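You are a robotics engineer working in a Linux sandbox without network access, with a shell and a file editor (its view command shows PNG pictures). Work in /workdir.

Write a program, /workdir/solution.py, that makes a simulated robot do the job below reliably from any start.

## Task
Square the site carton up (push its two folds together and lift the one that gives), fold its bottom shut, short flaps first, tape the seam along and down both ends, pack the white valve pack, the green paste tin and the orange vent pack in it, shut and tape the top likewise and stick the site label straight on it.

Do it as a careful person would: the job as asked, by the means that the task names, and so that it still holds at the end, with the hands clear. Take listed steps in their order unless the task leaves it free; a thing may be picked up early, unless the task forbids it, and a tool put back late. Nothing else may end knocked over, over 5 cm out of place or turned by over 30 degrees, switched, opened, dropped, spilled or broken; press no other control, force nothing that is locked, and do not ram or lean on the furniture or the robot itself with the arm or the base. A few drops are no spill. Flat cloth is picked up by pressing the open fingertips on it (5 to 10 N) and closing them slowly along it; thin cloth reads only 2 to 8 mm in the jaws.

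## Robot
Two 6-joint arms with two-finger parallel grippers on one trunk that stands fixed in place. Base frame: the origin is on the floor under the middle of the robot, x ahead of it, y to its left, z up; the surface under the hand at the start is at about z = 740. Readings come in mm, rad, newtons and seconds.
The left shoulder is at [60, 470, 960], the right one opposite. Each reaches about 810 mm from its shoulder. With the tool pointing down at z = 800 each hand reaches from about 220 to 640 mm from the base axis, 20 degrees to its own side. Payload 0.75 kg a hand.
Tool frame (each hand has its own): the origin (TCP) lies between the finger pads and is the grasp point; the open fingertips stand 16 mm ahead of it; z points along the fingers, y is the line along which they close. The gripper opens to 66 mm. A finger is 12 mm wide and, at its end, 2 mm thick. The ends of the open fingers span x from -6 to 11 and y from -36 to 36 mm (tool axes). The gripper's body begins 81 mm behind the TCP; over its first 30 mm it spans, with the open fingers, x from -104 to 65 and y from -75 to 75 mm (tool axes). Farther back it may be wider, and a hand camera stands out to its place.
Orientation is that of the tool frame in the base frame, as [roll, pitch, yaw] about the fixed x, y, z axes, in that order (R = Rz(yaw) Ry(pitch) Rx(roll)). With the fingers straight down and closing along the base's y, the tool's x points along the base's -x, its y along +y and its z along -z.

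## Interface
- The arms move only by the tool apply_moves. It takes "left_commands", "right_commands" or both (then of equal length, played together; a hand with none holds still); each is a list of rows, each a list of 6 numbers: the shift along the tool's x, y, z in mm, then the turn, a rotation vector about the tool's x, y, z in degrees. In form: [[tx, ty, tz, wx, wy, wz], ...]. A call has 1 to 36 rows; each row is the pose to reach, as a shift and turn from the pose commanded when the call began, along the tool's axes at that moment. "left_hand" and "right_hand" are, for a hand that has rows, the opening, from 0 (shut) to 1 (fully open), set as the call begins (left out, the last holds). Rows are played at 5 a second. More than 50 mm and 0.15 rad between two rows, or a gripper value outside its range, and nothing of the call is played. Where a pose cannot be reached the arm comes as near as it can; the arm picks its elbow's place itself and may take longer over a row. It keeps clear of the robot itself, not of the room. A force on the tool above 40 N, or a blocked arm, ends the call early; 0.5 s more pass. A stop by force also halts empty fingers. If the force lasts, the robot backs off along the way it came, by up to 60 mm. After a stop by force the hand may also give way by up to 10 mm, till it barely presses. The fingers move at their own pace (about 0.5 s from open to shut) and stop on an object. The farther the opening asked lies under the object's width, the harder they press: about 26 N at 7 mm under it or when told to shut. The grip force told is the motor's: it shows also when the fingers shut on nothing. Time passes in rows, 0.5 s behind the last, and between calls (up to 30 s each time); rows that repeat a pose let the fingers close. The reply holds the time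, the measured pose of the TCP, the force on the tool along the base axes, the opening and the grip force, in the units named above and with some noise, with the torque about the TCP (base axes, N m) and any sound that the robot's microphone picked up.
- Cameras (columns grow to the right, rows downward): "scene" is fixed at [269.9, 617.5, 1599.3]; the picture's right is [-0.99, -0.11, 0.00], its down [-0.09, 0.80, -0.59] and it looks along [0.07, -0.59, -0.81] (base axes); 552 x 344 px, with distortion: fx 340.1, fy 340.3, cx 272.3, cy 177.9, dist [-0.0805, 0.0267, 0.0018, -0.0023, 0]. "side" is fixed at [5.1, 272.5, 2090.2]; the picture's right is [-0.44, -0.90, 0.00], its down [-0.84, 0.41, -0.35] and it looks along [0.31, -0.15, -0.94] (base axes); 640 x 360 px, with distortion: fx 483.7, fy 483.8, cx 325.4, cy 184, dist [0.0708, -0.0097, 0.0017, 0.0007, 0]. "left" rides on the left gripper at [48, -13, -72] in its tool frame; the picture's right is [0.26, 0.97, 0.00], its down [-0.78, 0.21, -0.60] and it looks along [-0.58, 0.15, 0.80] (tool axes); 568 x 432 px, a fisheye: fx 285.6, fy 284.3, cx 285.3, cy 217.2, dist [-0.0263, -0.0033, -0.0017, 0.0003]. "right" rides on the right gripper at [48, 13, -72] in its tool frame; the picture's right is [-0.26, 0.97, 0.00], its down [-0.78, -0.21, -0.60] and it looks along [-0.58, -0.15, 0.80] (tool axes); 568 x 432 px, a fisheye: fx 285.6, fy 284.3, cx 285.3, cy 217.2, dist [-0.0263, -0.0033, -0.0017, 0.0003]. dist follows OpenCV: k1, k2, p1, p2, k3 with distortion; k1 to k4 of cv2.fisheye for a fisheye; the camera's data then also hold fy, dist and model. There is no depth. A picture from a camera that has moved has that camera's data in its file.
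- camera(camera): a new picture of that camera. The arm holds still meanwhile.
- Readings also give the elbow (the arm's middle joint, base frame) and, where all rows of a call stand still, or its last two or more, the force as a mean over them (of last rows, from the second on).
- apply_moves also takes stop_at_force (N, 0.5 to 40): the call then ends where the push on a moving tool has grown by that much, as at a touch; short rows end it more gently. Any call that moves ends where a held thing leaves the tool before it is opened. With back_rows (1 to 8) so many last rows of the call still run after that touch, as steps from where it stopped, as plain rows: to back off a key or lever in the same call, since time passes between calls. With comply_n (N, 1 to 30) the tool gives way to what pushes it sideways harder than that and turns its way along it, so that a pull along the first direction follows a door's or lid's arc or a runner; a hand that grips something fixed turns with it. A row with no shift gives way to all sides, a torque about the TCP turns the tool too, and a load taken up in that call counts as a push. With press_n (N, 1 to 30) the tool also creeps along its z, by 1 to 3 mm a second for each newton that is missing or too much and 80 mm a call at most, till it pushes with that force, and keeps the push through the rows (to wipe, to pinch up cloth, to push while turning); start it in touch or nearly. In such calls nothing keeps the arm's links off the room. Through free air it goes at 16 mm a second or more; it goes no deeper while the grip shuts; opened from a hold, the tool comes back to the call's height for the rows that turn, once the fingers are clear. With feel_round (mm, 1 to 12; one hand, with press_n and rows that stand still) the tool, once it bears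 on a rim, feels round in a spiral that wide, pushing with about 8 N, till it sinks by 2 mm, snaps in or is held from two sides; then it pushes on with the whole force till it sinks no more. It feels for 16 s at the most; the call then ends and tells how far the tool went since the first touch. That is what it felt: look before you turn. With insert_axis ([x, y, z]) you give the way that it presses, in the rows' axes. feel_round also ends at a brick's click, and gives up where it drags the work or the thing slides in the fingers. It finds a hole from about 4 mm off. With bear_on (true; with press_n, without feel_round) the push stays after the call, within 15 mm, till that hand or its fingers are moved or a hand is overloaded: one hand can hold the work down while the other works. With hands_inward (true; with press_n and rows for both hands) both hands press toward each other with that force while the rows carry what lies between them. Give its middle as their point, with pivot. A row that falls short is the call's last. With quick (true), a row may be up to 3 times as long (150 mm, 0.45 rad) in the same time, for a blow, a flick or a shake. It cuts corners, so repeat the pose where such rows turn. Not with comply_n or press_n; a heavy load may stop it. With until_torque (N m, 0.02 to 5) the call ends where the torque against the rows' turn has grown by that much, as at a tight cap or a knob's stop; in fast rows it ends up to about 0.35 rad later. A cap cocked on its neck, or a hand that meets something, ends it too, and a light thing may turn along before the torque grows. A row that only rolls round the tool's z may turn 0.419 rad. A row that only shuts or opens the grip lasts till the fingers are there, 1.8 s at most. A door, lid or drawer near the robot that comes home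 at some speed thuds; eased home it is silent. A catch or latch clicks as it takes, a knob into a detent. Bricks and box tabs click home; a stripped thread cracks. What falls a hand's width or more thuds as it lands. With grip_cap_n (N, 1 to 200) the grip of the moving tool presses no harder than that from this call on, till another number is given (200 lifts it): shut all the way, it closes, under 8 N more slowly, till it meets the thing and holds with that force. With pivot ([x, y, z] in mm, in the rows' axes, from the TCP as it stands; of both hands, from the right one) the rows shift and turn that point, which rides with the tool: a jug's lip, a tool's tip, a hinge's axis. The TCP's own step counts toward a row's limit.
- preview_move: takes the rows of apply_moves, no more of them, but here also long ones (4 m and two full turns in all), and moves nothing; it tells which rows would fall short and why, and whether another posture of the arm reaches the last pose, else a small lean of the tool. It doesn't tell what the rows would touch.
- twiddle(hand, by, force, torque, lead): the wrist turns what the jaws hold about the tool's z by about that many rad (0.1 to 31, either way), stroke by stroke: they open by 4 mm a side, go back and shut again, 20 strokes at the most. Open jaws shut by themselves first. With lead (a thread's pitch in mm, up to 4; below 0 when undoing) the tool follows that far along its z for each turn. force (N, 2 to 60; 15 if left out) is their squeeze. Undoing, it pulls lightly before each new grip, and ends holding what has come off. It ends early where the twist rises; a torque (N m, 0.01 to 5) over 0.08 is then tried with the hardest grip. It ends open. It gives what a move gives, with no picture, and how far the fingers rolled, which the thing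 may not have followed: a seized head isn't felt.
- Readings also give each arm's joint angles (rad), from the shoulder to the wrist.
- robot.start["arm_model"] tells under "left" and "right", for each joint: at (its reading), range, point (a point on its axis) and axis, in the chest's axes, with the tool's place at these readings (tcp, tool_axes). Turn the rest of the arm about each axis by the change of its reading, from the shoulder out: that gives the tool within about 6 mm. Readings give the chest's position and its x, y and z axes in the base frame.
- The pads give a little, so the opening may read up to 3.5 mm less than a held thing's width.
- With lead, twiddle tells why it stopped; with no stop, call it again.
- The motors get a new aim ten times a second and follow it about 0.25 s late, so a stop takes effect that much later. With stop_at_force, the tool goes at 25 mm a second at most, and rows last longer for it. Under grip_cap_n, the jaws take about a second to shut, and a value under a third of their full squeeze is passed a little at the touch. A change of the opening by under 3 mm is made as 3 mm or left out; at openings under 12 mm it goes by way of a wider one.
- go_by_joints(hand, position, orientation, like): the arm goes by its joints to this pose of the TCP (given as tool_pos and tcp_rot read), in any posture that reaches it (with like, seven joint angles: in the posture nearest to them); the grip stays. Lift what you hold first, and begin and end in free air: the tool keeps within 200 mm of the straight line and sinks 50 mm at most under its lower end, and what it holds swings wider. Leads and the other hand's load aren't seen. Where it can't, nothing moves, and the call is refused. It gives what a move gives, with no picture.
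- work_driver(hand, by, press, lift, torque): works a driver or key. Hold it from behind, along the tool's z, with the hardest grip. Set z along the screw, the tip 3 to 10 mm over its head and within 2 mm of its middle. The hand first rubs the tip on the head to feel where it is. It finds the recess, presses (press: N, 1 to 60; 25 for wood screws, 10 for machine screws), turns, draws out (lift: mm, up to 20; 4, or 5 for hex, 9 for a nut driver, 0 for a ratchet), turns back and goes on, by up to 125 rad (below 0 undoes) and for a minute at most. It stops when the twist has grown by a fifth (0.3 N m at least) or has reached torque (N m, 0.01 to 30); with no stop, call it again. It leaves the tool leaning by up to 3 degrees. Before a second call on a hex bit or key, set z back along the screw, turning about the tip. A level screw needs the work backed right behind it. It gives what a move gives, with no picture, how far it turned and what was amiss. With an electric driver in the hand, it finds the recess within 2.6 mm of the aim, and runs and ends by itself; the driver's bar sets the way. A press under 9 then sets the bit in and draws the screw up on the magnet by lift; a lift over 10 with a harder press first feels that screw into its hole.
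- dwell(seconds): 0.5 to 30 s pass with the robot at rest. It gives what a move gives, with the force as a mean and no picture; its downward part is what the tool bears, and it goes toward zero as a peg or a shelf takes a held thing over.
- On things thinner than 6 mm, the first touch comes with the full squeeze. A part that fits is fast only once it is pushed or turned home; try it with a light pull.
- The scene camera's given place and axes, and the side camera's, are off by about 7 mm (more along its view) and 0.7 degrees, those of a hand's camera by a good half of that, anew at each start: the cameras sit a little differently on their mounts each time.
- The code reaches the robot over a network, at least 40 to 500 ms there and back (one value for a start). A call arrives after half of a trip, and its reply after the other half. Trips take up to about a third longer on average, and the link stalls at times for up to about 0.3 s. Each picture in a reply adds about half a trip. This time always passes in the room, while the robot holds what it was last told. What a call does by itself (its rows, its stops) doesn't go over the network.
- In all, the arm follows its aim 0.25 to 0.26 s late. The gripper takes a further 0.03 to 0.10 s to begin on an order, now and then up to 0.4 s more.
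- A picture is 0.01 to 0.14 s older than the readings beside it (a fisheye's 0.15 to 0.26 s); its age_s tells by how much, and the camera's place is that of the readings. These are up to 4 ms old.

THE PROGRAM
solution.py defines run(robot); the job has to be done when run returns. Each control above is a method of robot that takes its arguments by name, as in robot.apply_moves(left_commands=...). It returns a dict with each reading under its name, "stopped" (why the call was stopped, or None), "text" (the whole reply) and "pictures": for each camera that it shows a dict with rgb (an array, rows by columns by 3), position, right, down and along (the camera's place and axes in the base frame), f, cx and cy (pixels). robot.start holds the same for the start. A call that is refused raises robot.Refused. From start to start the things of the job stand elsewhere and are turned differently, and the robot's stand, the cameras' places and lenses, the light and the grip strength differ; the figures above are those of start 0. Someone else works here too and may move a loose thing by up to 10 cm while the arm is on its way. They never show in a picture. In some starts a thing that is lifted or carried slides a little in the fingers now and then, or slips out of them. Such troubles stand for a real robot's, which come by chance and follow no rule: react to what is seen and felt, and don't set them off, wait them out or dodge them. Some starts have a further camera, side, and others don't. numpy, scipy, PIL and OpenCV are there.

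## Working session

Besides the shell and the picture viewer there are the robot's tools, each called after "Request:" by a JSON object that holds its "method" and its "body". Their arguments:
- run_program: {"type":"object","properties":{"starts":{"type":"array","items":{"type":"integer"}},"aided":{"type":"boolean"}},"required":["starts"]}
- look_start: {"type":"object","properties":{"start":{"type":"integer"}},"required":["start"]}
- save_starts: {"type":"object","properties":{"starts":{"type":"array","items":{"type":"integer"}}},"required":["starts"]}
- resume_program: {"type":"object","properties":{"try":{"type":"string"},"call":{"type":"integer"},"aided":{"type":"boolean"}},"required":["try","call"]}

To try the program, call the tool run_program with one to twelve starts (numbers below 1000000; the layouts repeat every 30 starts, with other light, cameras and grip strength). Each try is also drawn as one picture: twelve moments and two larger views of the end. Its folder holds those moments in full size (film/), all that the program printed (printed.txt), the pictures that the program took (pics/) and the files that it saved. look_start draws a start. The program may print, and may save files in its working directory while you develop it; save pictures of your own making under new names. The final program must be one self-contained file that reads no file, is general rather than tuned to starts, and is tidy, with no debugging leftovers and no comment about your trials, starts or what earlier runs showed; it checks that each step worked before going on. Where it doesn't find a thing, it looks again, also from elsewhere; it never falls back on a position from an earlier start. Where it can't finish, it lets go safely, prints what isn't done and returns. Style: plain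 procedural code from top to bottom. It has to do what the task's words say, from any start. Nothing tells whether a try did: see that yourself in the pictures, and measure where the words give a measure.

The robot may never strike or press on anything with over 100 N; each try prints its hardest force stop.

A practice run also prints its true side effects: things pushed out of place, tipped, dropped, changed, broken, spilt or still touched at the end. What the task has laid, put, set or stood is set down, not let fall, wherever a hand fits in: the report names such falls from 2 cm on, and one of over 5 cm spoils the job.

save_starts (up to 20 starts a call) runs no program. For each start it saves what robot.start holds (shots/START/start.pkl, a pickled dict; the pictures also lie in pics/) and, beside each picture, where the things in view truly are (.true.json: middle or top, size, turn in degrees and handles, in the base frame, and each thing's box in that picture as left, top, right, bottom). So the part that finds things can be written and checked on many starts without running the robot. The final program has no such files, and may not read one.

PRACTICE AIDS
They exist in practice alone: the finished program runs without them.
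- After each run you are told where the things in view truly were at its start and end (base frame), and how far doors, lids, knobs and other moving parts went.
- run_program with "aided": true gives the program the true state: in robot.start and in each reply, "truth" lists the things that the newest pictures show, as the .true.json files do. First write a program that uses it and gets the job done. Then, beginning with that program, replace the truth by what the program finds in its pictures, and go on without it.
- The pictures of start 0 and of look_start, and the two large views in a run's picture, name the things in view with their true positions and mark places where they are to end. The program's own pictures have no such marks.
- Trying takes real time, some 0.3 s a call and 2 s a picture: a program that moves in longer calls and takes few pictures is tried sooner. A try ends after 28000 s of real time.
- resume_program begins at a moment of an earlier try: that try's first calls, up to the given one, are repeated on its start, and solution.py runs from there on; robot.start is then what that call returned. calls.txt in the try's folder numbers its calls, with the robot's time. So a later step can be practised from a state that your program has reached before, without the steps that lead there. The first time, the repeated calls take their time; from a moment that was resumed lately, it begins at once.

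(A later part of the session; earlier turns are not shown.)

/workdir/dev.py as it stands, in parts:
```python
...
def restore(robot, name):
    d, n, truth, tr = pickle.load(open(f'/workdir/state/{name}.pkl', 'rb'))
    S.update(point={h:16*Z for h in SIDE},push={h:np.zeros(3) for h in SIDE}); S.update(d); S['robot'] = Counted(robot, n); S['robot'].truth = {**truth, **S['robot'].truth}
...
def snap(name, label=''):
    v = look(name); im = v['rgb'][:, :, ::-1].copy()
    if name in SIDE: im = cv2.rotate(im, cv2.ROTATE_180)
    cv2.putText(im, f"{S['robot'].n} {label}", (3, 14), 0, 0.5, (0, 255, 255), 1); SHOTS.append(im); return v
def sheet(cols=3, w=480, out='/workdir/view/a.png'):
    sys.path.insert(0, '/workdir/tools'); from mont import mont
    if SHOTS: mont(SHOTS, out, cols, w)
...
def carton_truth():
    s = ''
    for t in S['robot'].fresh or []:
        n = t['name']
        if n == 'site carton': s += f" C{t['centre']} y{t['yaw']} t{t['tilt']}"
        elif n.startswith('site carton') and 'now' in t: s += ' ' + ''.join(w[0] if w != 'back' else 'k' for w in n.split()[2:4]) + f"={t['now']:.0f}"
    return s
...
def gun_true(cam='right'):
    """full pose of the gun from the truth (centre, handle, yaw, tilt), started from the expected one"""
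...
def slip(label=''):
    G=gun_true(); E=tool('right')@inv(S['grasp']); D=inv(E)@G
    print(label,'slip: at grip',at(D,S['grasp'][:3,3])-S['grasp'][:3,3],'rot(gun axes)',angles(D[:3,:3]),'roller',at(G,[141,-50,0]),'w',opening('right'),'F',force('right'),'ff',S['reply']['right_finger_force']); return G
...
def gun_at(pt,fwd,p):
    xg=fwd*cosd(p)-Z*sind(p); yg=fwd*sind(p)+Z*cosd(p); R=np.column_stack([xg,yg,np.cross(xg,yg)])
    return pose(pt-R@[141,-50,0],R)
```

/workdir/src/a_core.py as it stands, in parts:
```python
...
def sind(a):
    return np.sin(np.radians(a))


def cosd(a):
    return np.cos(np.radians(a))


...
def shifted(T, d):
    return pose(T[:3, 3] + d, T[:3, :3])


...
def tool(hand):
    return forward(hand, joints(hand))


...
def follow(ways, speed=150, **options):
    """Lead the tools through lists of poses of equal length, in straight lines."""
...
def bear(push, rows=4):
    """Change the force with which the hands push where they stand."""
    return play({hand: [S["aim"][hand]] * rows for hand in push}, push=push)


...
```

Request:
{"method": "resume_program", "body": {"try": "016_start4", "call": 152, "aided": true}}

```text
start 4: the program ran to its end; ended at 340 s after 27 calls; force stops 0; side effects: site gun is still touched; picture: runs/017_start4/film.png
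truly, at the start (base frame, mm): site carton middle [415.0, -75.0, 742.0], turned -90.0 degrees; white valve pack middle [558.0, 272.0, 759.0], turned -89.0 degrees; site carton inside top [370.0, -75.0, 818.0], turned -90.0 degrees; green paste tin middle [315.0, 92.0, 758.0], turned 2.0 degrees; orange vent pack middle [402.0, 265.0, 756.0], turned -163.0 degrees; site label middle [530.0, 150.0, 815.0], turned -90.0 degrees; label feeder middle [556.0, 150.0, 777.0], turned -90.0 degrees; site carton left bottom flap middle [330.0, -40.0, 748.0], turned to 0.0 degrees (shut 90.0, open 0.0); site carton front bottom flap middle [326.0, -75.0, 742.0], turned to 0.0 degrees (shut 90.0, open 0.0); site carton back bottom flap middle [326.0, -225.0, 751.0], turned to 0.0 degrees (shut 90.0, open 0.0); site carton left wall middle [415.0, -40.0, 748.0], turned to 2.0 degrees (shut 90.0, open 0.0); site carton right bottom flap middle [330.0, -260.0, 744.0], turned to -0.0 degrees (shut 90.0, open 0.0); site carton back wall middle [415.0, -225.0, 751.0], turned to 178.0 degrees (shut 90.0, open 0.0); site carton right wall middle [415.0, -260.0, 744.0], turned to 2.0 degrees (shut 90.0, open 0.0); site carton left top flap middle [500.0, -40.0, 748.0], turned to 0.0 degrees (shut 90.0, open 0.0); site carton front top flap middle [504.0, -75.0, 742.0], turned to 0.0 degrees (shut 90.0, open 0.0)
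truly, at the end (base frame, mm): site carton middle [407.0, -35.0, 742.0], turned -89.0 degrees; white valve pack middle [558.0, 272.0, 759.0], turned -89.0 degrees; green paste tin middle [315.0, 125.0, 758.0], turned 9.0 degrees; orange vent pack middle [402.0, 265.0, 756.0], turned -163.0 degrees; site label middle [530.0, 151.0, 815.0], turned -91.0 degrees; blue tape gun middle [525.0, -349.0, 1043.0], turned 153.0 degrees; site carton left bottom flap middle [321.0, 76.0, 819.0], turned to 1.3 degrees (shut 90.0, open 0.0); site carton left wall middle [406.0, 78.0, 819.0], turned to 91.2 degrees (shut 90.0, open 0.0); site carton back bottom flap middle [318.0, -33.0, 895.0], turned to 0.1 degrees (shut 90.0, open 0.0); site carton back wall middle [407.0, -32.0, 895.0], turned to 88.8 degrees (shut 90.0, open 0.0); site carton left top flap middle [490.0, 71.0, 819.0], turned to 12.0 degrees (shut 90.0, open 0.0); site carton back top flap middle [495.0, -31.0, 900.0], turned to -7.4 degrees (shut 90.0, open 0.0); site carton front bottom flap middle [318.0, -36.0, 742.0], turned to 1.1 degrees (shut 90.0, open 0.0); label feeder middle [556.0, 151.0, 777.0], turned -91.0 degrees; site carton front top flap middle [496.0, -34.0, 742.0], turned to 1.1 degrees (shut 90.0, open 0.0); site carton right bottom flap middle [323.0, -146.0, 819.0], turned to 0.2 degrees (shut 90.0, open 0.0)
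truly, parts that move: site carton left bottom flap turns from 90 (shut) to 0 (open) degrees: 0 at the start, 0 to 1.3 on the way, 1.3 at the end; site carton front bottom flap turns from 90 (shut) to 0 (open) degrees: 0 at the start, 0 to 1.1 on the way, 1.1 at the end; site carton back bottom flap turns from 90 (shut) to 0 (open) degrees: 0 at the start, 0 to 0.1 on the way, 0.1 at the end; site carton left wall turns from 90 (shut) to 0 (open) degrees: 2 at the start, 2 to 91.2 on the way, 91.2 at the end; site carton right bottom flap turns from 90 (shut) to 0 (open) degrees: -0 at the start, -0 to 0.2 on the way, 0.2 at the end; site carton back wall turns from 90 (shut) to 0 (open) degrees: 178 at the start, 88.8 to 178 on the way, 88.8 at the end; site carton right wall turns from 90 (shut) to 0 (open) degrees: 2 at the start, 2 to 91.2 on the way, 91.2 at the end; site carton left top flap turns from 90 (shut) to 0 (open) degrees: 0 at the start, 0 to 12 on the way, 12 at the end
True
above slip: at grip [-0.2 -0.6 -0.4] rot(gun axes) [-0.1 -0.2  0.5] roller [ 532.4 -352.4  779.4] w 21.8 F [ 1.2 -1.3 -0.6] ff 24.0
pressed slip: at grip [-0.1 -0.   0.2] rot(gun axes) [ 0.5 -0.4  0.2] roller [ 531.4 -350.4  752.4] w 21.8 F [-0.5 -0.4  3.9] ff 23.4
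-20 slip: at grip [-0.1 -0.2  0.2] rot(gun axes) [ 0.7 -0.2  0.1] roller [ 514.3 -342.6  752.4] w 21.8 F [ 7.9  1.1 -0.1] ff 23.8
 R [ 479.3 -320.9  943.9] F [ 7.9  1.1 -0.1] w 21.8 lag [ 0.4 -1.2 -0.6]
-60 slip: at grip [-0.  -0.1  0.4] rot(gun axes) [ 1.5 -0.1  0.4] roller [ 479.  -324.8  752.4] w 21.8 F [ 8.3  1.8 -2.4] ff 24.1
 R [ 443.5 -302.   943.8] F [ 8.3  1.8 -2.4] w 21.8 lag [-0.8 -2.3 -0.7]
-110 slip: at grip [-0.3 -0.4  0.4] rot(gun axes) [0.  0.  0.6] roller [ 436.4 -298.   752.4] w 21.8 F [ 7.1  3.  -0.1] ff 24.2
 R [ 400.2 -276.   943.5] F [ 7.1  3.  -0.1] w 21.8 lag [-0.8 -1.3 -1. ]
[{'name': 'blue tape gun', 'centre': [433.0, -296.0, 902.0], 'size': [307.0, 125.0, 58.0], 'yaw': -30.0, 'tilt': 90, 'foot_top_z': [736.0, 1068.0], 'handles': [[389.0, -271.0, 983.0]]}]
up slip: at grip [-0.5 -0.5  0.7] rot(gun axes) [-0.4  0.1  0.5] roller [ 432.8 -295.2  779.4] w 21.8 F [  0.2   1.9 -10.4] ff 24.1
up slip: at grip [-1.7 -0.2  0.4] rot(gun axes) [-2.  -0.7  0.6] roller [ 451.2 -308.9  816.5] w 21.8 F [-8.1 -0.5 -6.5] ff 23.5
up slip: at grip [-2.5  0.  -0. ] rot(gun axes) [-0.6 -0.4  0.3] roller [ 463.7 -312.4  845. ] w 21.8 F [-9.9  0.7 -8. ] ff 24.2
up slip: at grip [-1.7  0.3 -0.1] rot(gun axes) [ 1.4 -0.5  0.3] roller [ 461.6 -312.2  912.6] w 21.8 F [ 0.7 -0.1 -9.2] ff 24.1
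[{'name': 'blue tape gun', 'centre': [525.0, -349.0, 1043.0], 'size': [307.0, 125.0, 58.0], 'yaw': 153.0, 'tilt': 89, 'foot_top_z': [881.0, 1205.0], 'handles': [[524.0, -347.0, 1138.0]]}]
```

View /workdir/view/a.png

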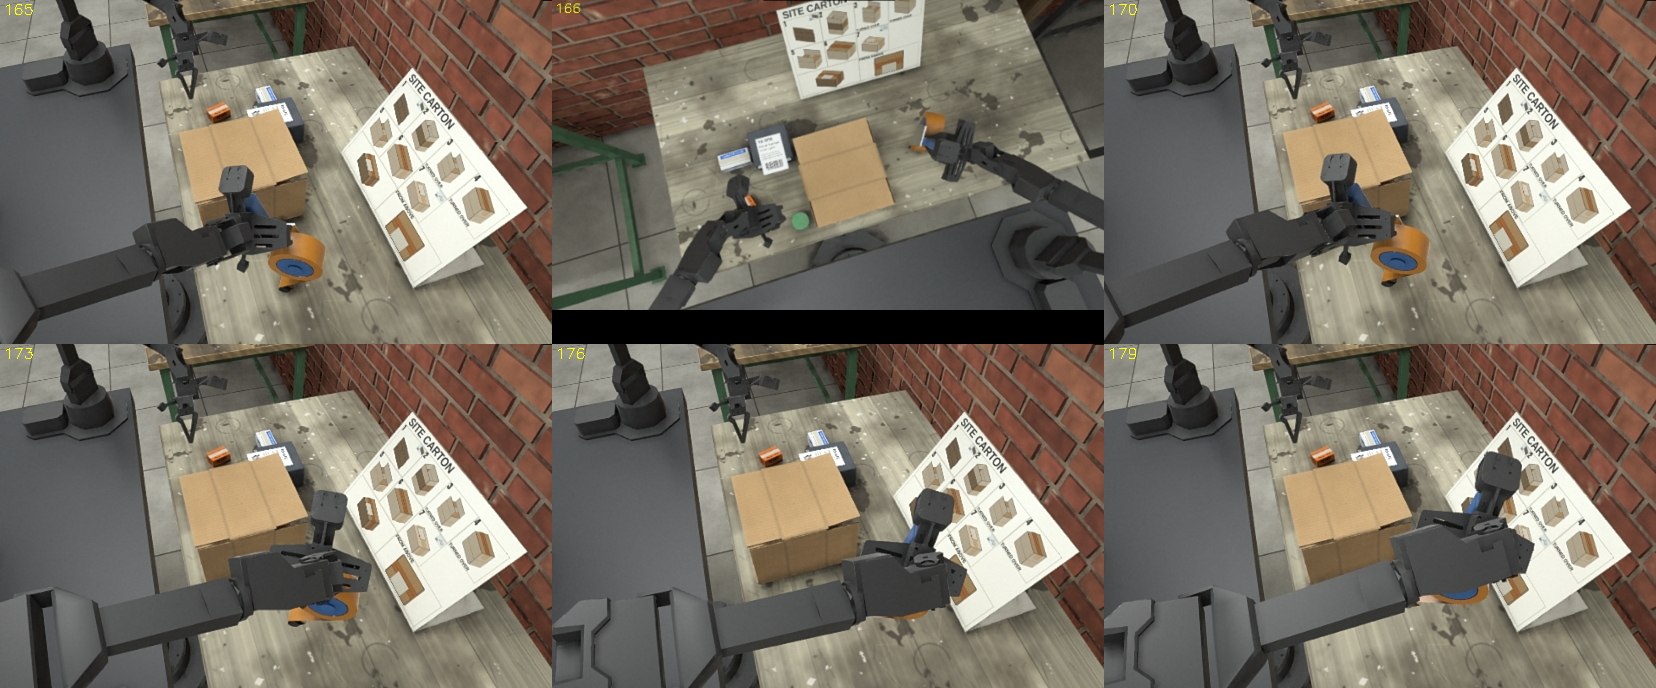

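```bash
cd /workdir && cat > solution.py <<'E'
import sys; sys.path.insert(0,'/workdir')
from dev import *
def run(robot):
    restore(robot,'gun4'); G=gun_true(); g=S['grasp']=inv(G)@tool('right')
    S['load']['right']=(4.0,at(inv(g),[15,-5,0])); S['point']['right']=at(inv(g),[141,-50,0])
    f=np.array([cosd(-30),sind(-30),0]); P=np.array([450,-100,897+12.5])
    W=lambda u,h,p: gun_at(P+f*u+h*Z,f,p)@g
    def rep(l):
        slip(l); S['robot'].camera(camera='side'); print('    ',carton_truth()[:60], [t for t in S['robot'].fresh if 'tape' in t['name'] and 'gun' not in t['name']])
    follow({'right':[shifted(tool('right'),[0,0,80]),W(0,25,70)]},80); rep('above')
    follow({'right':[W(0,0,70)]},20,push={'right':0*Z}); bear({'right':-6*Z}); rep('pressed')
    for u in (-20,-50,-90):
        follow({'right':[W(u,0,70)]},20,push={'right':-6*Z}); rep(u)
    snap('scene'); snap('side')
    bear({'right':0*Z})
    follow({'right':[W(-90,30,70)]},30); rep('up'); snap('scene')
    follow({'right':[W(-70,60,90)]},30); rep('up'); snap('scene')
    follow({'right':[W(-50,70,100)]},30); rep('up'); snap('scene')
    follow({'right':[shifted(W(-50,70,90),[-30,-120,0])]},30); rep('up'); snap('scene')
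    sheet(3,552)
E
```

```text
(no output)
```

Request:
{"method": "resume_program", "body": {"try": "016_start4", "call": 152, "aided": true}}

```text
start 4: the program ran to its end; ended at 349 s after 36 calls; force stops 0; side effects: site gun is still touched; picture: runs/018_start4/film.png
truly, at the start (base frame, mm): site carton middle [415.0, -75.0, 742.0], turned -90.0 degrees; white valve pack middle [558.0, 272.0, 759.0], turned -89.0 degrees; site carton inside top [370.0, -75.0, 818.0], turned -90.0 degrees; green paste tin middle [315.0, 92.0, 758.0], turned 2.0 degrees; orange vent pack middle [402.0, 265.0, 756.0], turned -163.0 degrees; site label middle [530.0, 150.0, 815.0], turned -90.0 degrees; label feeder middle [556.0, 150.0, 777.0], turned -90.0 degrees; site carton left bottom flap middle [330.0, -40.0, 748.0], turned to 0.0 degrees (shut 90.0, open 0.0); site carton front bottom flap middle [326.0, -75.0, 742.0], turned to 0.0 degrees (shut 90.0, open 0.0); site carton back bottom flap middle [326.0, -225.0, 751.0], turned to 0.0 degrees (shut 90.0, open 0.0); site carton left wall middle [415.0, -40.0, 748.0], turned to 2.0 degrees (shut 90.0, open 0.0); site carton right bottom flap middle [330.0, -260.0, 744.0], turned to -0.0 degrees (shut 90.0, open 0.0); site carton back wall middle [415.0, -225.0, 751.0], turned to 178.0 degrees (shut 90.0, open 0.0); site carton right wall middle [415.0, -260.0, 744.0], turned to 2.0 degrees (shut 90.0, open 0.0); site carton left top flap middle [500.0, -40.0, 748.0], turned to 0.0 degrees (shut 90.0, open 0.0); site carton front top flap middle [504.0, -75.0, 742.0], turned to 0.0 degrees (shut 90.0, open 0.0)
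truly, at the end (base frame, mm): site carton middle [407.0, -35.0, 742.0], turned -89.0 degrees; white valve pack middle [558.0, 272.0, 759.0], turned -89.0 degrees; green paste tin middle [315.0, 125.0, 758.0], turned 9.0 degrees; orange vent pack middle [402.0, 265.0, 756.0], turned -163.0 degrees; site label middle [530.0, 151.0, 815.0], turned -91.0 degrees; blue tape gun middle [422.0, -220.0, 1121.0], turned -74.0 degrees; site carton left bottom flap middle [321.0, 79.0, 819.0], turned to 1.3 degrees (shut 90.0, open 0.0); site carton left wall middle [406.0, 80.0, 819.0], turned to 92.9 degrees (shut 90.0, open 0.0); site carton back bottom flap middle [318.0, -28.0, 895.0], turned to 0.1 degrees (shut 90.0, open 0.0); site carton back wall middle [407.0, -28.0, 895.0], turned to 87.1 degrees (shut 90.0, open 0.0); site carton left top flap middle [490.0, 73.0, 819.0], turned to 12.0 degrees (shut 90.0, open 0.0); site carton back top flap middle [495.0, -27.0, 900.0], turned to -7.4 degrees (shut 90.0, open 0.0); site carton front bottom flap middle [318.0, -36.0, 742.0], turned to 1.1 degrees (shut 90.0, open 0.0); label feeder middle [556.0, 151.0, 777.0], turned -91.0 degrees; site carton front top flap middle [496.0, -34.0, 742.0], turned to 1.1 degrees (shut 90.0, open 0.0); site carton right bottom flap middle [323.0, -144.0, 818.0], turned to 0.2 degrees (shut 90.0, open 0.0)
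truly, parts that move: site carton left bottom flap turns from 90 (shut) to 0 (open) degrees: 0 at the start, 0 to 1.3 on the way, 1.3 at the end; site carton front bottom flap turns from 90 (shut) to 0 (open) degrees: 0 at the start, 0 to 1.1 on the way, 1.1 at the end; site carton back bottom flap turns from 90 (shut) to 0 (open) degrees: 0 at the start, 0 to 0.1 on the way, 0.1 at the end; site carton left wall turns from 90 (shut) to 0 (open) degrees: 2 at the start, 2 to 92.9 on the way, 92.9 at the end; site carton right bottom flap turns from 90 (shut) to 0 (open) degrees: -0 at the start, -0 to 0.2 on the way, 0.2 at the end; site carton back wall turns from 90 (shut) to 0 (open) degrees: 178 at the start, 87.1 to 178 on the way, 87.1 at the end; site carton right wall turns from 90 (shut) to 0 (open) degrees: 2 at the start, 2 to 91.9 on the way, 91.9 at the end; site carton left top flap turns from 90 (shut) to 0 (open) degrees: 0 at the start, 0 to 12 on the way, 12 at the end
above slip: at grip [-1.2 -1.8  1.6] rot(gun axes) [-0.3 -0.3 -0.5] roller [ 444.2 -100.9  933.4] w 21.8 F [-4.6 -8.8 -9.3] ff 24.0
      C[407.0, -35.0, 742.0] y-89.0 t0 lb=1 lw=91 kb=0 kw=89 lt=1 []
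pressed slip: at grip [-0.7 -1.7  1.5] rot(gun axes) [ 1.4 -0.2  0.3] roller [ 450.  -101.8  909.4] w 21.8 F [2.8 3.7 6.7] ff 24.1
      C[407.0, -35.0, 742.0] y-89.0 t0 lb=1 lw=91 kb=0 kw=89 kt=- []
-20 slip: at grip [-1.1 -2.2  2. ] rot(gun axes) [-0.5 -0.   0. ] roller [431.7 -96.9 909.5] w 21.8 F [7.  8.7 4.2] ff 24.0
      C[407.0, -35.0, 742.0] y-89.0 t0 lb=1 lw=91 kb=0 kw=89 lt=1 []
-50 slip: at grip [-0.2 -2.1  2. ] rot(gun axes) [ 0.3 -0.2  0.8] roller [407.2 -84.  909.5] w 21.8 F [ 4.   5.2 -0.2] ff 24.0
      C[407.0, -35.0, 742.0] y-89.0 t0 lb=1 lw=92 kb=0 kw=88 lt=1 []
-90 slip: at grip [-1.  -2.4  2.3] rot(gun axes) [ 1.2 -0.2  0. ] roller [372.  -58.8 909.4] w 21.8 F [-1.1 -6.9 -2.9] ff 23.9
      C[407.0, -35.0, 742.0] y-89.0 t0 lb=1 lw=93 kb=0 kw=87 lt=1 []
up slip: at grip [-1.1 -2.6  2.6] rot(gun axes) [0.1 0.1 0.4] roller [369.3 -57.6 939.4] w 21.8 F [-4.3 -9.7 -9.7] ff 24.2
      C[407.0, -35.0, 742.0] y-89.0 t0 lb=1 lw=93 kb=0 kw=87 lt=1 []
up slip: at grip [-1.8 -2.   1.8] rot(gun axes) [-1.2 -0.5  0.2] roller [386.4 -67.5 972.5] w 21.8 F [ -8.5  -8.2 -11.6] ff 24.1
      C[407.0, -35.0, 742.0] y-89.0 t0 lb=1 lw=93 kb=0 kw=87 lt=1 []
up slip: at grip [-1.8 -1.9  1. ] rot(gun axes) [-1.3 -0.5  0.5] roller [405.2 -77.9 981.3] w 21.8 F [-10.6  -6.5 -12.9] ff 23.8
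      C[407.0, -35.0, 742.0] y-89.0 t0 lb=1 lw=93 kb=0 kw=87 lt=1 []
up slip: at grip [-1.2 -0.   0.6] rot(gun axes) [3.5 0.1 0.2] roller [ 380.3 -192.3  980. ] w 21.8 F [8.4 6.4 0.6] ff 23.8
      C[407.0, -35.0, 742.0] y-89.0 t0 lb=1 lw=93 kb=0 kw=87 lt=1 []
```

View /workdir/view/a.png

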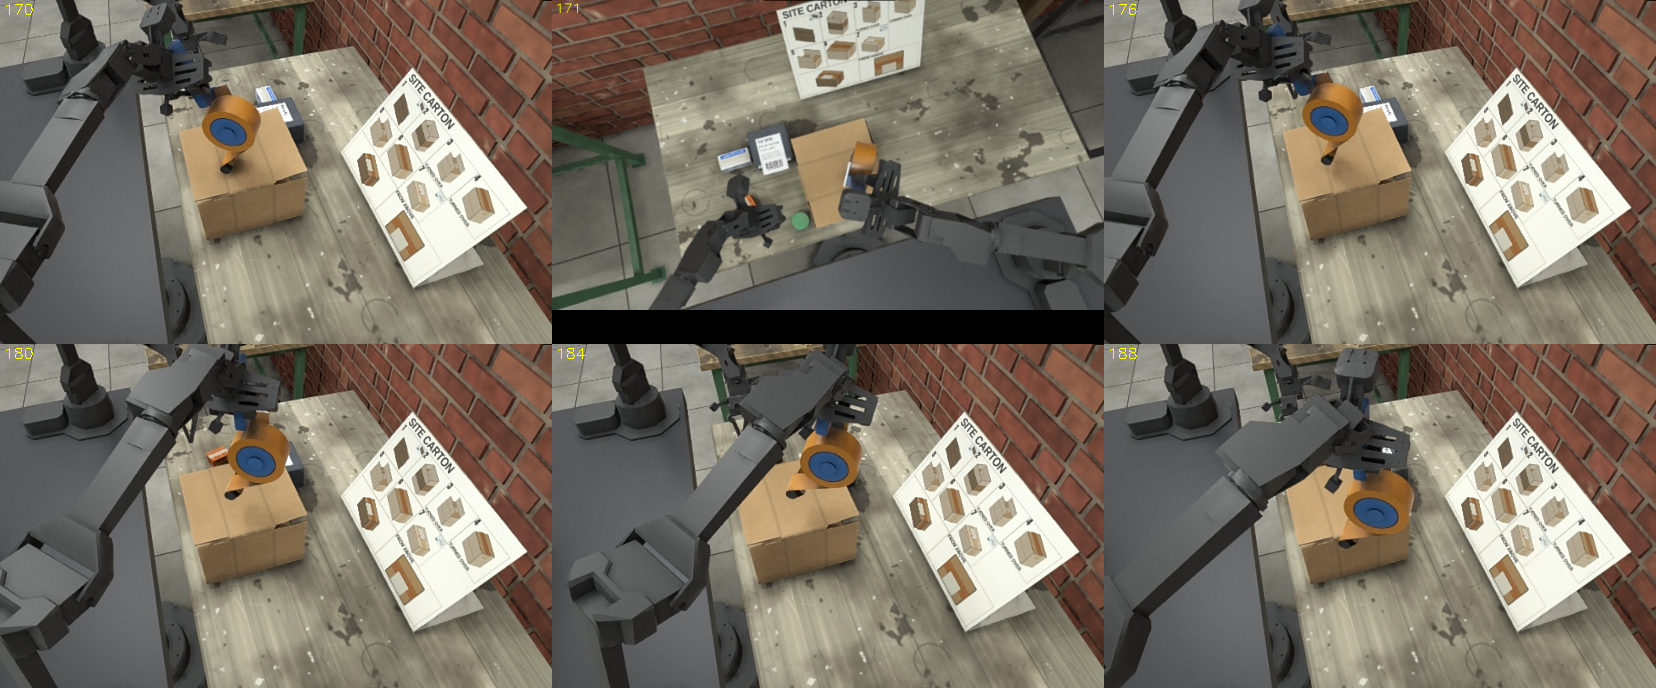

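```bash
cd /workdir && cat > solution.py <<'E'
import sys; sys.path.insert(0,'/workdir')
from dev import *
def run(robot):
    restore(robot,'gun4'); G=gun_true(); g=S['grasp']=inv(G)@tool('right')
    S['load']['right']=(4.0,at(inv(g),[15,-5,0])); S['point']['right']=at(inv(g),[141,-50,0])
    f=np.array([cosd(-20),sind(-20),0]); P=np.array([448,-110,897+12.5])
    W=lambda u,h,p: gun_at(P+f*u+h*Z,f,p)@g
    def rep(l):
        slip(l); S['robot'].camera(camera='side'); print('    ',carton_truth()[:60], [t for t in S['robot'].fresh if 'tape' in t['name'] and 'gun' not in t['name']])
    follow({'right':[shifted(tool('right'),[0,0,80]),W(0,25,70)]},80)
    for p,F in ((70,14),(40,8),(105,8)):
        follow({'right':[W(0,25,p)]},80)
        follow({'right':[W(0,0,p)]},20,push={'right':0*Z}); bear({'right':-F*Z}); S['robot'].dwell(seconds=2); rep((p,F))
        follow({'right':[W(-70,0,p)]},20,push={'right':-F*Z}); rep('pulled'); snap('scene')
        bear({'right':0*Z})
        follow({'right':[W(-70,30,p)]},30); snap('scene')
    sheet(3,552)
E
```

```text
(no output)
```

Request:
{"method": "resume_program", "body": {"try": "016_start4", "call": 152, "aided": true}}

```text
start 4: the program ran to its end; ended at 375 s after 41 calls; force stops 0; side effects: site gun is still touched; picture: runs/019_start4/film.png
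truly, at the start (base frame, mm): site carton middle [415.0, -75.0, 742.0], turned -90.0 degrees; white valve pack middle [558.0, 272.0, 759.0], turned -89.0 degrees; site carton inside top [370.0, -75.0, 818.0], turned -90.0 degrees; green paste tin middle [315.0, 92.0, 758.0], turned 2.0 degrees; orange vent pack middle [402.0, 265.0, 756.0], turned -163.0 degrees; site label middle [530.0, 150.0, 815.0], turned -90.0 degrees; label feeder middle [556.0, 150.0, 777.0], turned -90.0 degrees; site carton left bottom flap middle [330.0, -40.0, 748.0], turned to 0.0 degrees (shut 90.0, open 0.0); site carton front bottom flap middle [326.0, -75.0, 742.0], turned to 0.0 degrees (shut 90.0, open 0.0); site carton back bottom flap middle [326.0, -225.0, 751.0], turned to 0.0 degrees (shut 90.0, open 0.0); site carton left wall middle [415.0, -40.0, 748.0], turned to 2.0 degrees (shut 90.0, open 0.0); site carton right bottom flap middle [330.0, -260.0, 744.0], turned to -0.0 degrees (shut 90.0, open 0.0); site carton back wall middle [415.0, -225.0, 751.0], turned to 178.0 degrees (shut 90.0, open 0.0); site carton right wall middle [415.0, -260.0, 744.0], turned to 2.0 degrees (shut 90.0, open 0.0); site carton left top flap middle [500.0, -40.0, 748.0], turned to 0.0 degrees (shut 90.0, open 0.0); site carton front top flap middle [504.0, -75.0, 742.0], turned to 0.0 degrees (shut 90.0, open 0.0)
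truly, at the end (base frame, mm): site carton middle [407.0, -35.0, 743.0], turned -89.0 degrees; white valve pack middle [558.0, 272.0, 759.0], turned -89.0 degrees; green paste tin middle [315.0, 125.0, 758.0], turned 9.0 degrees; orange vent pack middle [402.0, 265.0, 756.0], turned -163.0 degrees; site label middle [530.0, 151.0, 815.0], turned -91.0 degrees; blue tape gun middle [460.0, -117.0, 1064.0], turned 163.0 degrees; site carton left bottom flap middle [320.0, 43.0, 811.0], turned to 1.3 degrees (shut 90.0, open 0.0); site carton left wall middle [404.0, 44.0, 813.0], turned to 64.7 degrees (shut 90.0, open 0.0); site carton back top flap middle [493.0, -98.0, 889.0], turned to -7.4 degrees (shut 90.0, open 0.0); site carton left top flap middle [489.0, 38.0, 812.0], turned to 11.6 degrees (shut 90.0, open 0.0); site carton back wall middle [405.0, -99.0, 882.0], turned to 115.3 degrees (shut 90.0, open 0.0); site carton back bottom flap middle [316.0, -100.0, 880.0], turned to 0.1 degrees (shut 90.0, open 0.0); site carton front bottom flap middle [318.0, -36.0, 742.0], turned to 1.3 degrees (shut 90.0, open 0.0); label feeder middle [556.0, 151.0, 777.0], turned -91.0 degrees; site carton right top flap middle [492.0, -178.0, 813.0], turned to 0.4 degrees (shut 90.0, open 0.0); site carton right wall middle [407.0, -179.0, 812.0], turned to 64.7 degrees (shut 90.0, open 0.0)
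truly, parts that move: site carton left bottom flap turns from 90 (shut) to 0 (open) degrees: 0 at the start, 0 to 1.3 on the way, 1.3 at the end; site carton front bottom flap turns from 90 (shut) to 0 (open) degrees: 0 at the start, 0 to 1.3 on the way, 1.3 at the end; site carton back bottom flap turns from 90 (shut) to 0 (open) degrees: 0 at the start, 0 to 0.1 on the way, 0.1 at the end; site carton left wall turns from 90 (shut) to 0 (open) degrees: 2 at the start, 2 to 91.2 on the way, 64.7 at the end; site carton right bottom flap turns from 90 (shut) to 0 (open) degrees: -0 at the start, -0 to 0.2 on the way, 0.2 at the end; site carton back wall turns from 90 (shut) to 0 (open) degrees: 178 at the start, 88.8 to 178 on the way, 115.3 at the end; site carton right wall turns from 90 (shut) to 0 (open) degrees: 2 at the start, 2 to 91.2 on the way, 64.7 at the end; site carton left top flap turns from 90 (shut) to 0 (open) degrees: 0 at the start, 0 to 12 on the way, 11.6 at the end
(70, 14) slip: at grip [-0.7 -1.4  1.7] rot(gun axes) [ 0.9 -0.3  0.5] roller [ 447.9 -111.1  909.4] w 21.8 F [-1.1 -1.9  8. ] ff 24.3
      C[407.0, -35.0, 742.0] y-89.0 t0 lb=1 lw=91 kb=0 kw=89 lt=1 []
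pulled slip: at grip [-0.2 -0.8  3.3] rot(gun axes) [-0.2 -0.2  0.5] roller [386.6 -97.1 909.5] w 21.8 F [5.3 5.  6.4] ff 23.6
      C[407.0, -35.0, 742.0] y-89.0 t0 lb=1 lw=89 kb=0 kw=91 lt=1 []
(40, 8) slip: at grip [-0.  -2.4  3. ] rot(gun axes) [ 0.4 -0.2  1.1] roller [ 447.9 -114.8  909.8] w 21.8 F [-0.4  1.5  3.9] ff 24.0
      C[407.0, -35.0, 742.0] y-89.0 t0 lb=1 kb=0 lw=88 kw=92 lt=1 []
pulled slip: at grip [ 0.8 -2.2  3.4] rot(gun axes) [ 0.4 -0.4  0.7] roller [376.5 -96.3 896.8] w 21.8 F [ 1.3 -6.5 -4.4] ff 23.7
      C[407.0, -35.0, 743.0] y-89.0 t1 lb=1 kb=0 lw=66 kw=114 lt= []
(105, 8) slip: at grip [-2.1 -0.4  1.4] rot(gun axes) [ 1.  -0.8  0.6] roller [ 447.9 -120.4  901.1] w 21.8 F [14.3  5.7  0. ] ff 24.0
      C[407.0, -35.0, 743.0] y-89.0 t1 lb=1 lw=66 kt=-7 kw=114 lt []
pulled slip: at grip [-1.5 -1.1  2. ] rot(gun axes) [ 1.  -0.7  0.2] roller [380.5 -96.7 896.9] w 21.8 F [14.2  8.1 -0.2] ff 24.4
      C[407.0, -35.0, 743.0] y-89.0 t1 lb=1 lw=65 kt=-7 kw=115 lt []
```

View /workdir/view/a.png

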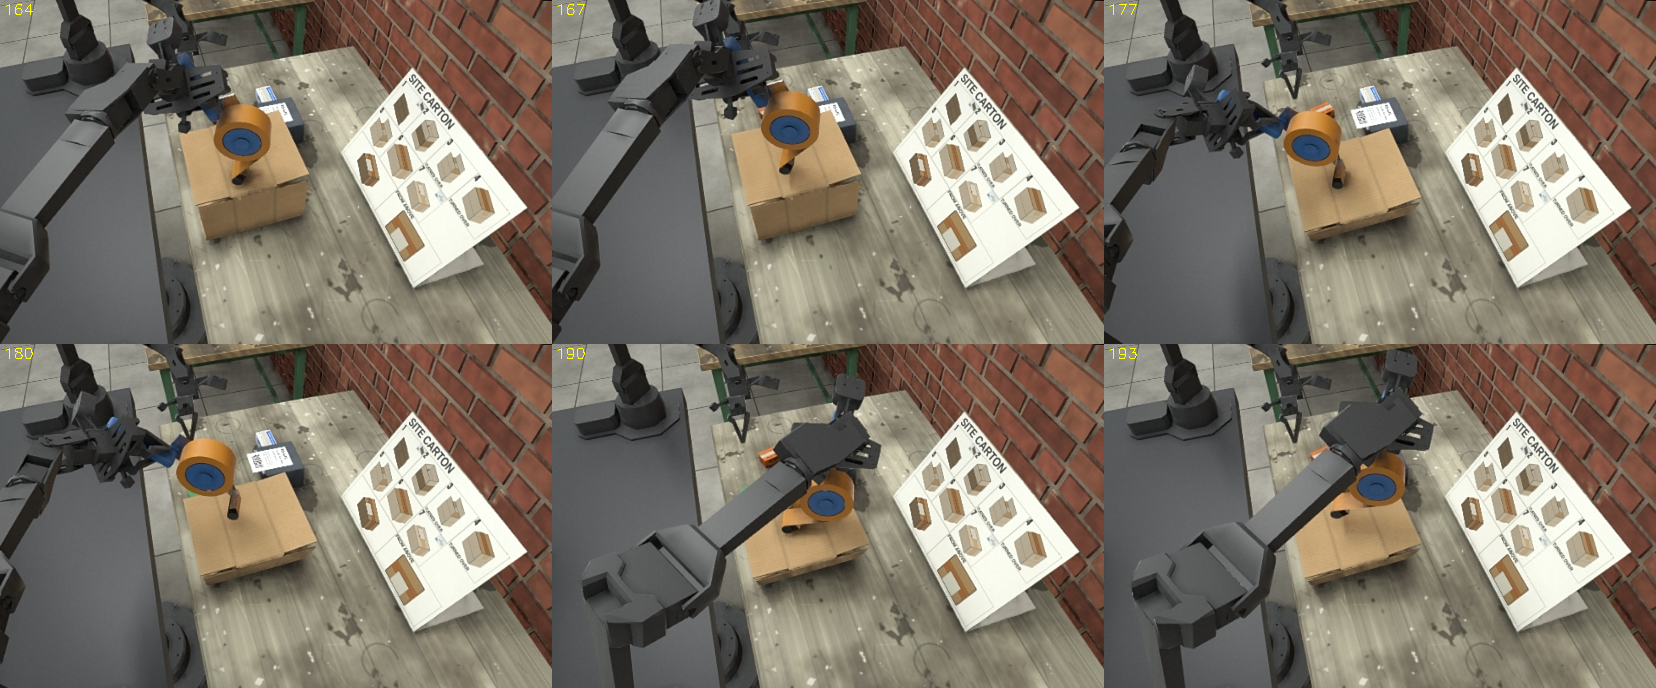

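```bash
cd /workdir
cat > exp.py <<'E'
import json,glob,numpy as np,cv2
W=250;H=330;sc=0.21
M=np.full((H*4,W*8-250,3),255,np.uint8)
M=np.full((190*6,330*5,3),255,np.uint8); sc=0.25
for s in range(30):
    th={}
    for f in glob.glob(f'shots/{s}/pics/*.true.json'):
        for t in json.load(open(f))['things']: th[t['name']]=t
    r,c=divmod(s,5)
    P=lambda x,y:(int(c*330+ (480-y)*sc),int(r*190+(880-x)*sc))
    def rect(cx,cy,a,b,yaw,col):
        cs,sn=np.cos(np.radians(yaw)),np.sin(np.radians(yaw))
        cv2.polylines(M,[np.array([P(cx+cs*i*a/2-sn*j*b/2,cy+sn*i*a/2+cs*j*b/2) for i,j in((1,1),(1,-1),(-1,-1),(-1,1))])],True,col,1,cv2.LINE_AA)
    for x in (200,400,600): cv2.line(M,P(x,470),P(x,-800),(225,225,225))
    for y in (200,0,-200,-400): cv2.line(M,P(170,y),P(860,y),(225,225,225) if y else (170,170,170))
    cv2.putText(M,str(s),P(800,460),0,0.5,(0,0,0))
    for n,col in (('white valve pack',(200,0,0)),('green paste tin',(0,160,0)),('orange vent pack',(0,120,255)),('label feeder',(0,0,0)),('site label',(150,150,150)),('blue tape gun',(200,0,200))):
        if n in th: t=th[n]; rect(*t['centre'][:2],*t['size'][:2],t['yaw'],col)
    for n in th:
        if 'leaf' in n or 'sheet' in n or 'card' in n: t=th[n]; rect(*t['centre'][:2],*t['size'][:2],t['yaw'],(0,0,255))
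    t=th['site carton']; a=np.radians(t['yaw']); rect(t['centre'][0]+75*np.cos(a),t['centre'][1]+75*np.sin(a),370,253,t['yaw'],(30,90,150))
cv2.imwrite('view/b.png',M); print(set(th))
E
python3 exp.py
```

```text
Traceback (most recent call last):
  File "/workdir/exp.py", line 21, in <module>
    t=th['site carton']; a=np.radians(t['yaw']); rect(t['centre'][0]+75*np.cos(a),t['centre'][1]+75*np.sin(a),370,253,t['yaw'],(30,90,150))
      ~~^^^^^^^^^^^^^^^
KeyError: 'site carton'
```

View /workdir/view/b.png

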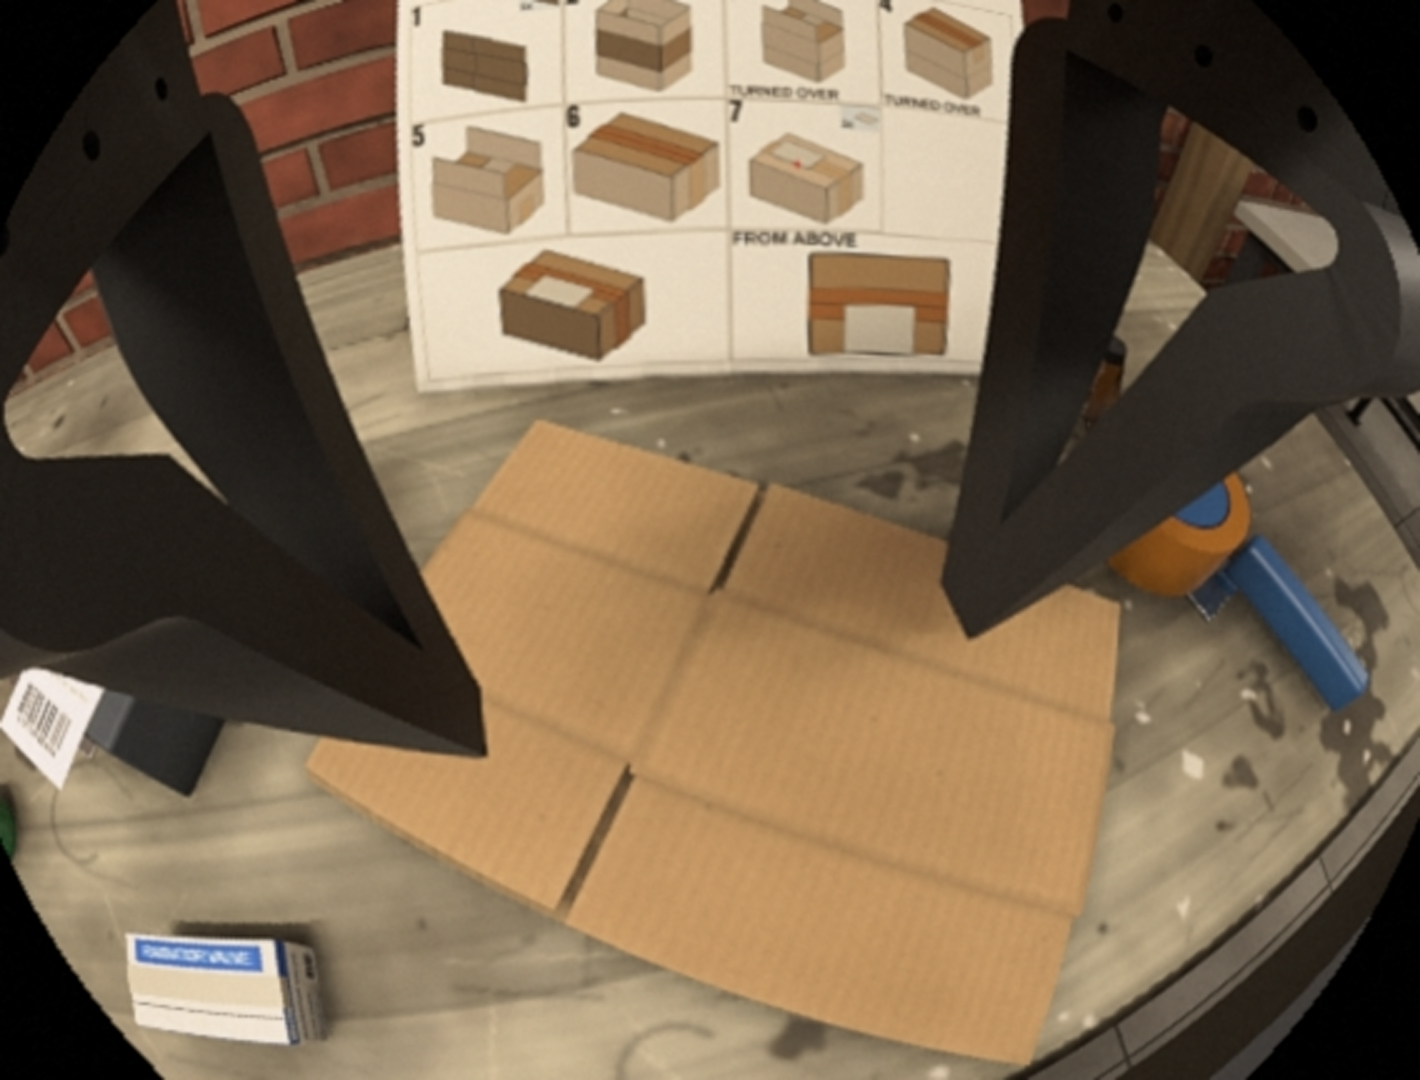

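```bash
cd /workdir && python3 - <<'E'
s=open('exp.py').read()
s=s.replace("    t=th['site carton']; a=","    t=th.get('site carton') or dict(centre=(np.array(th['site carton inside']['top'])+45*np.array([-np.sin(np.radians(th['site carton inside']['yaw'])),np.cos(np.radians(th['site carton inside']['yaw'])),0])),yaw=th['site carton inside']['yaw']); a=")
s=s.replace("cv2.imwrite","""    # bench edge and leaflet are not in the truth
cv2.imwrite""")
open('exp.py','w').write(s)
E
python3 exp.py
```

```text
{'white valve pack', 'site carton inside', 'label feeder', 'site carton left wall', 'green paste tin', 'site carton back top flap', 'orange vent pack', 'site label', 'site carton front top flap', 'site carton back bottom flap', 'site carton front bottom flap', 'site carton left top flap', 'site carton back wall', 'site carton', 'site carton left bottom flap', 'blue tape gun'}
```

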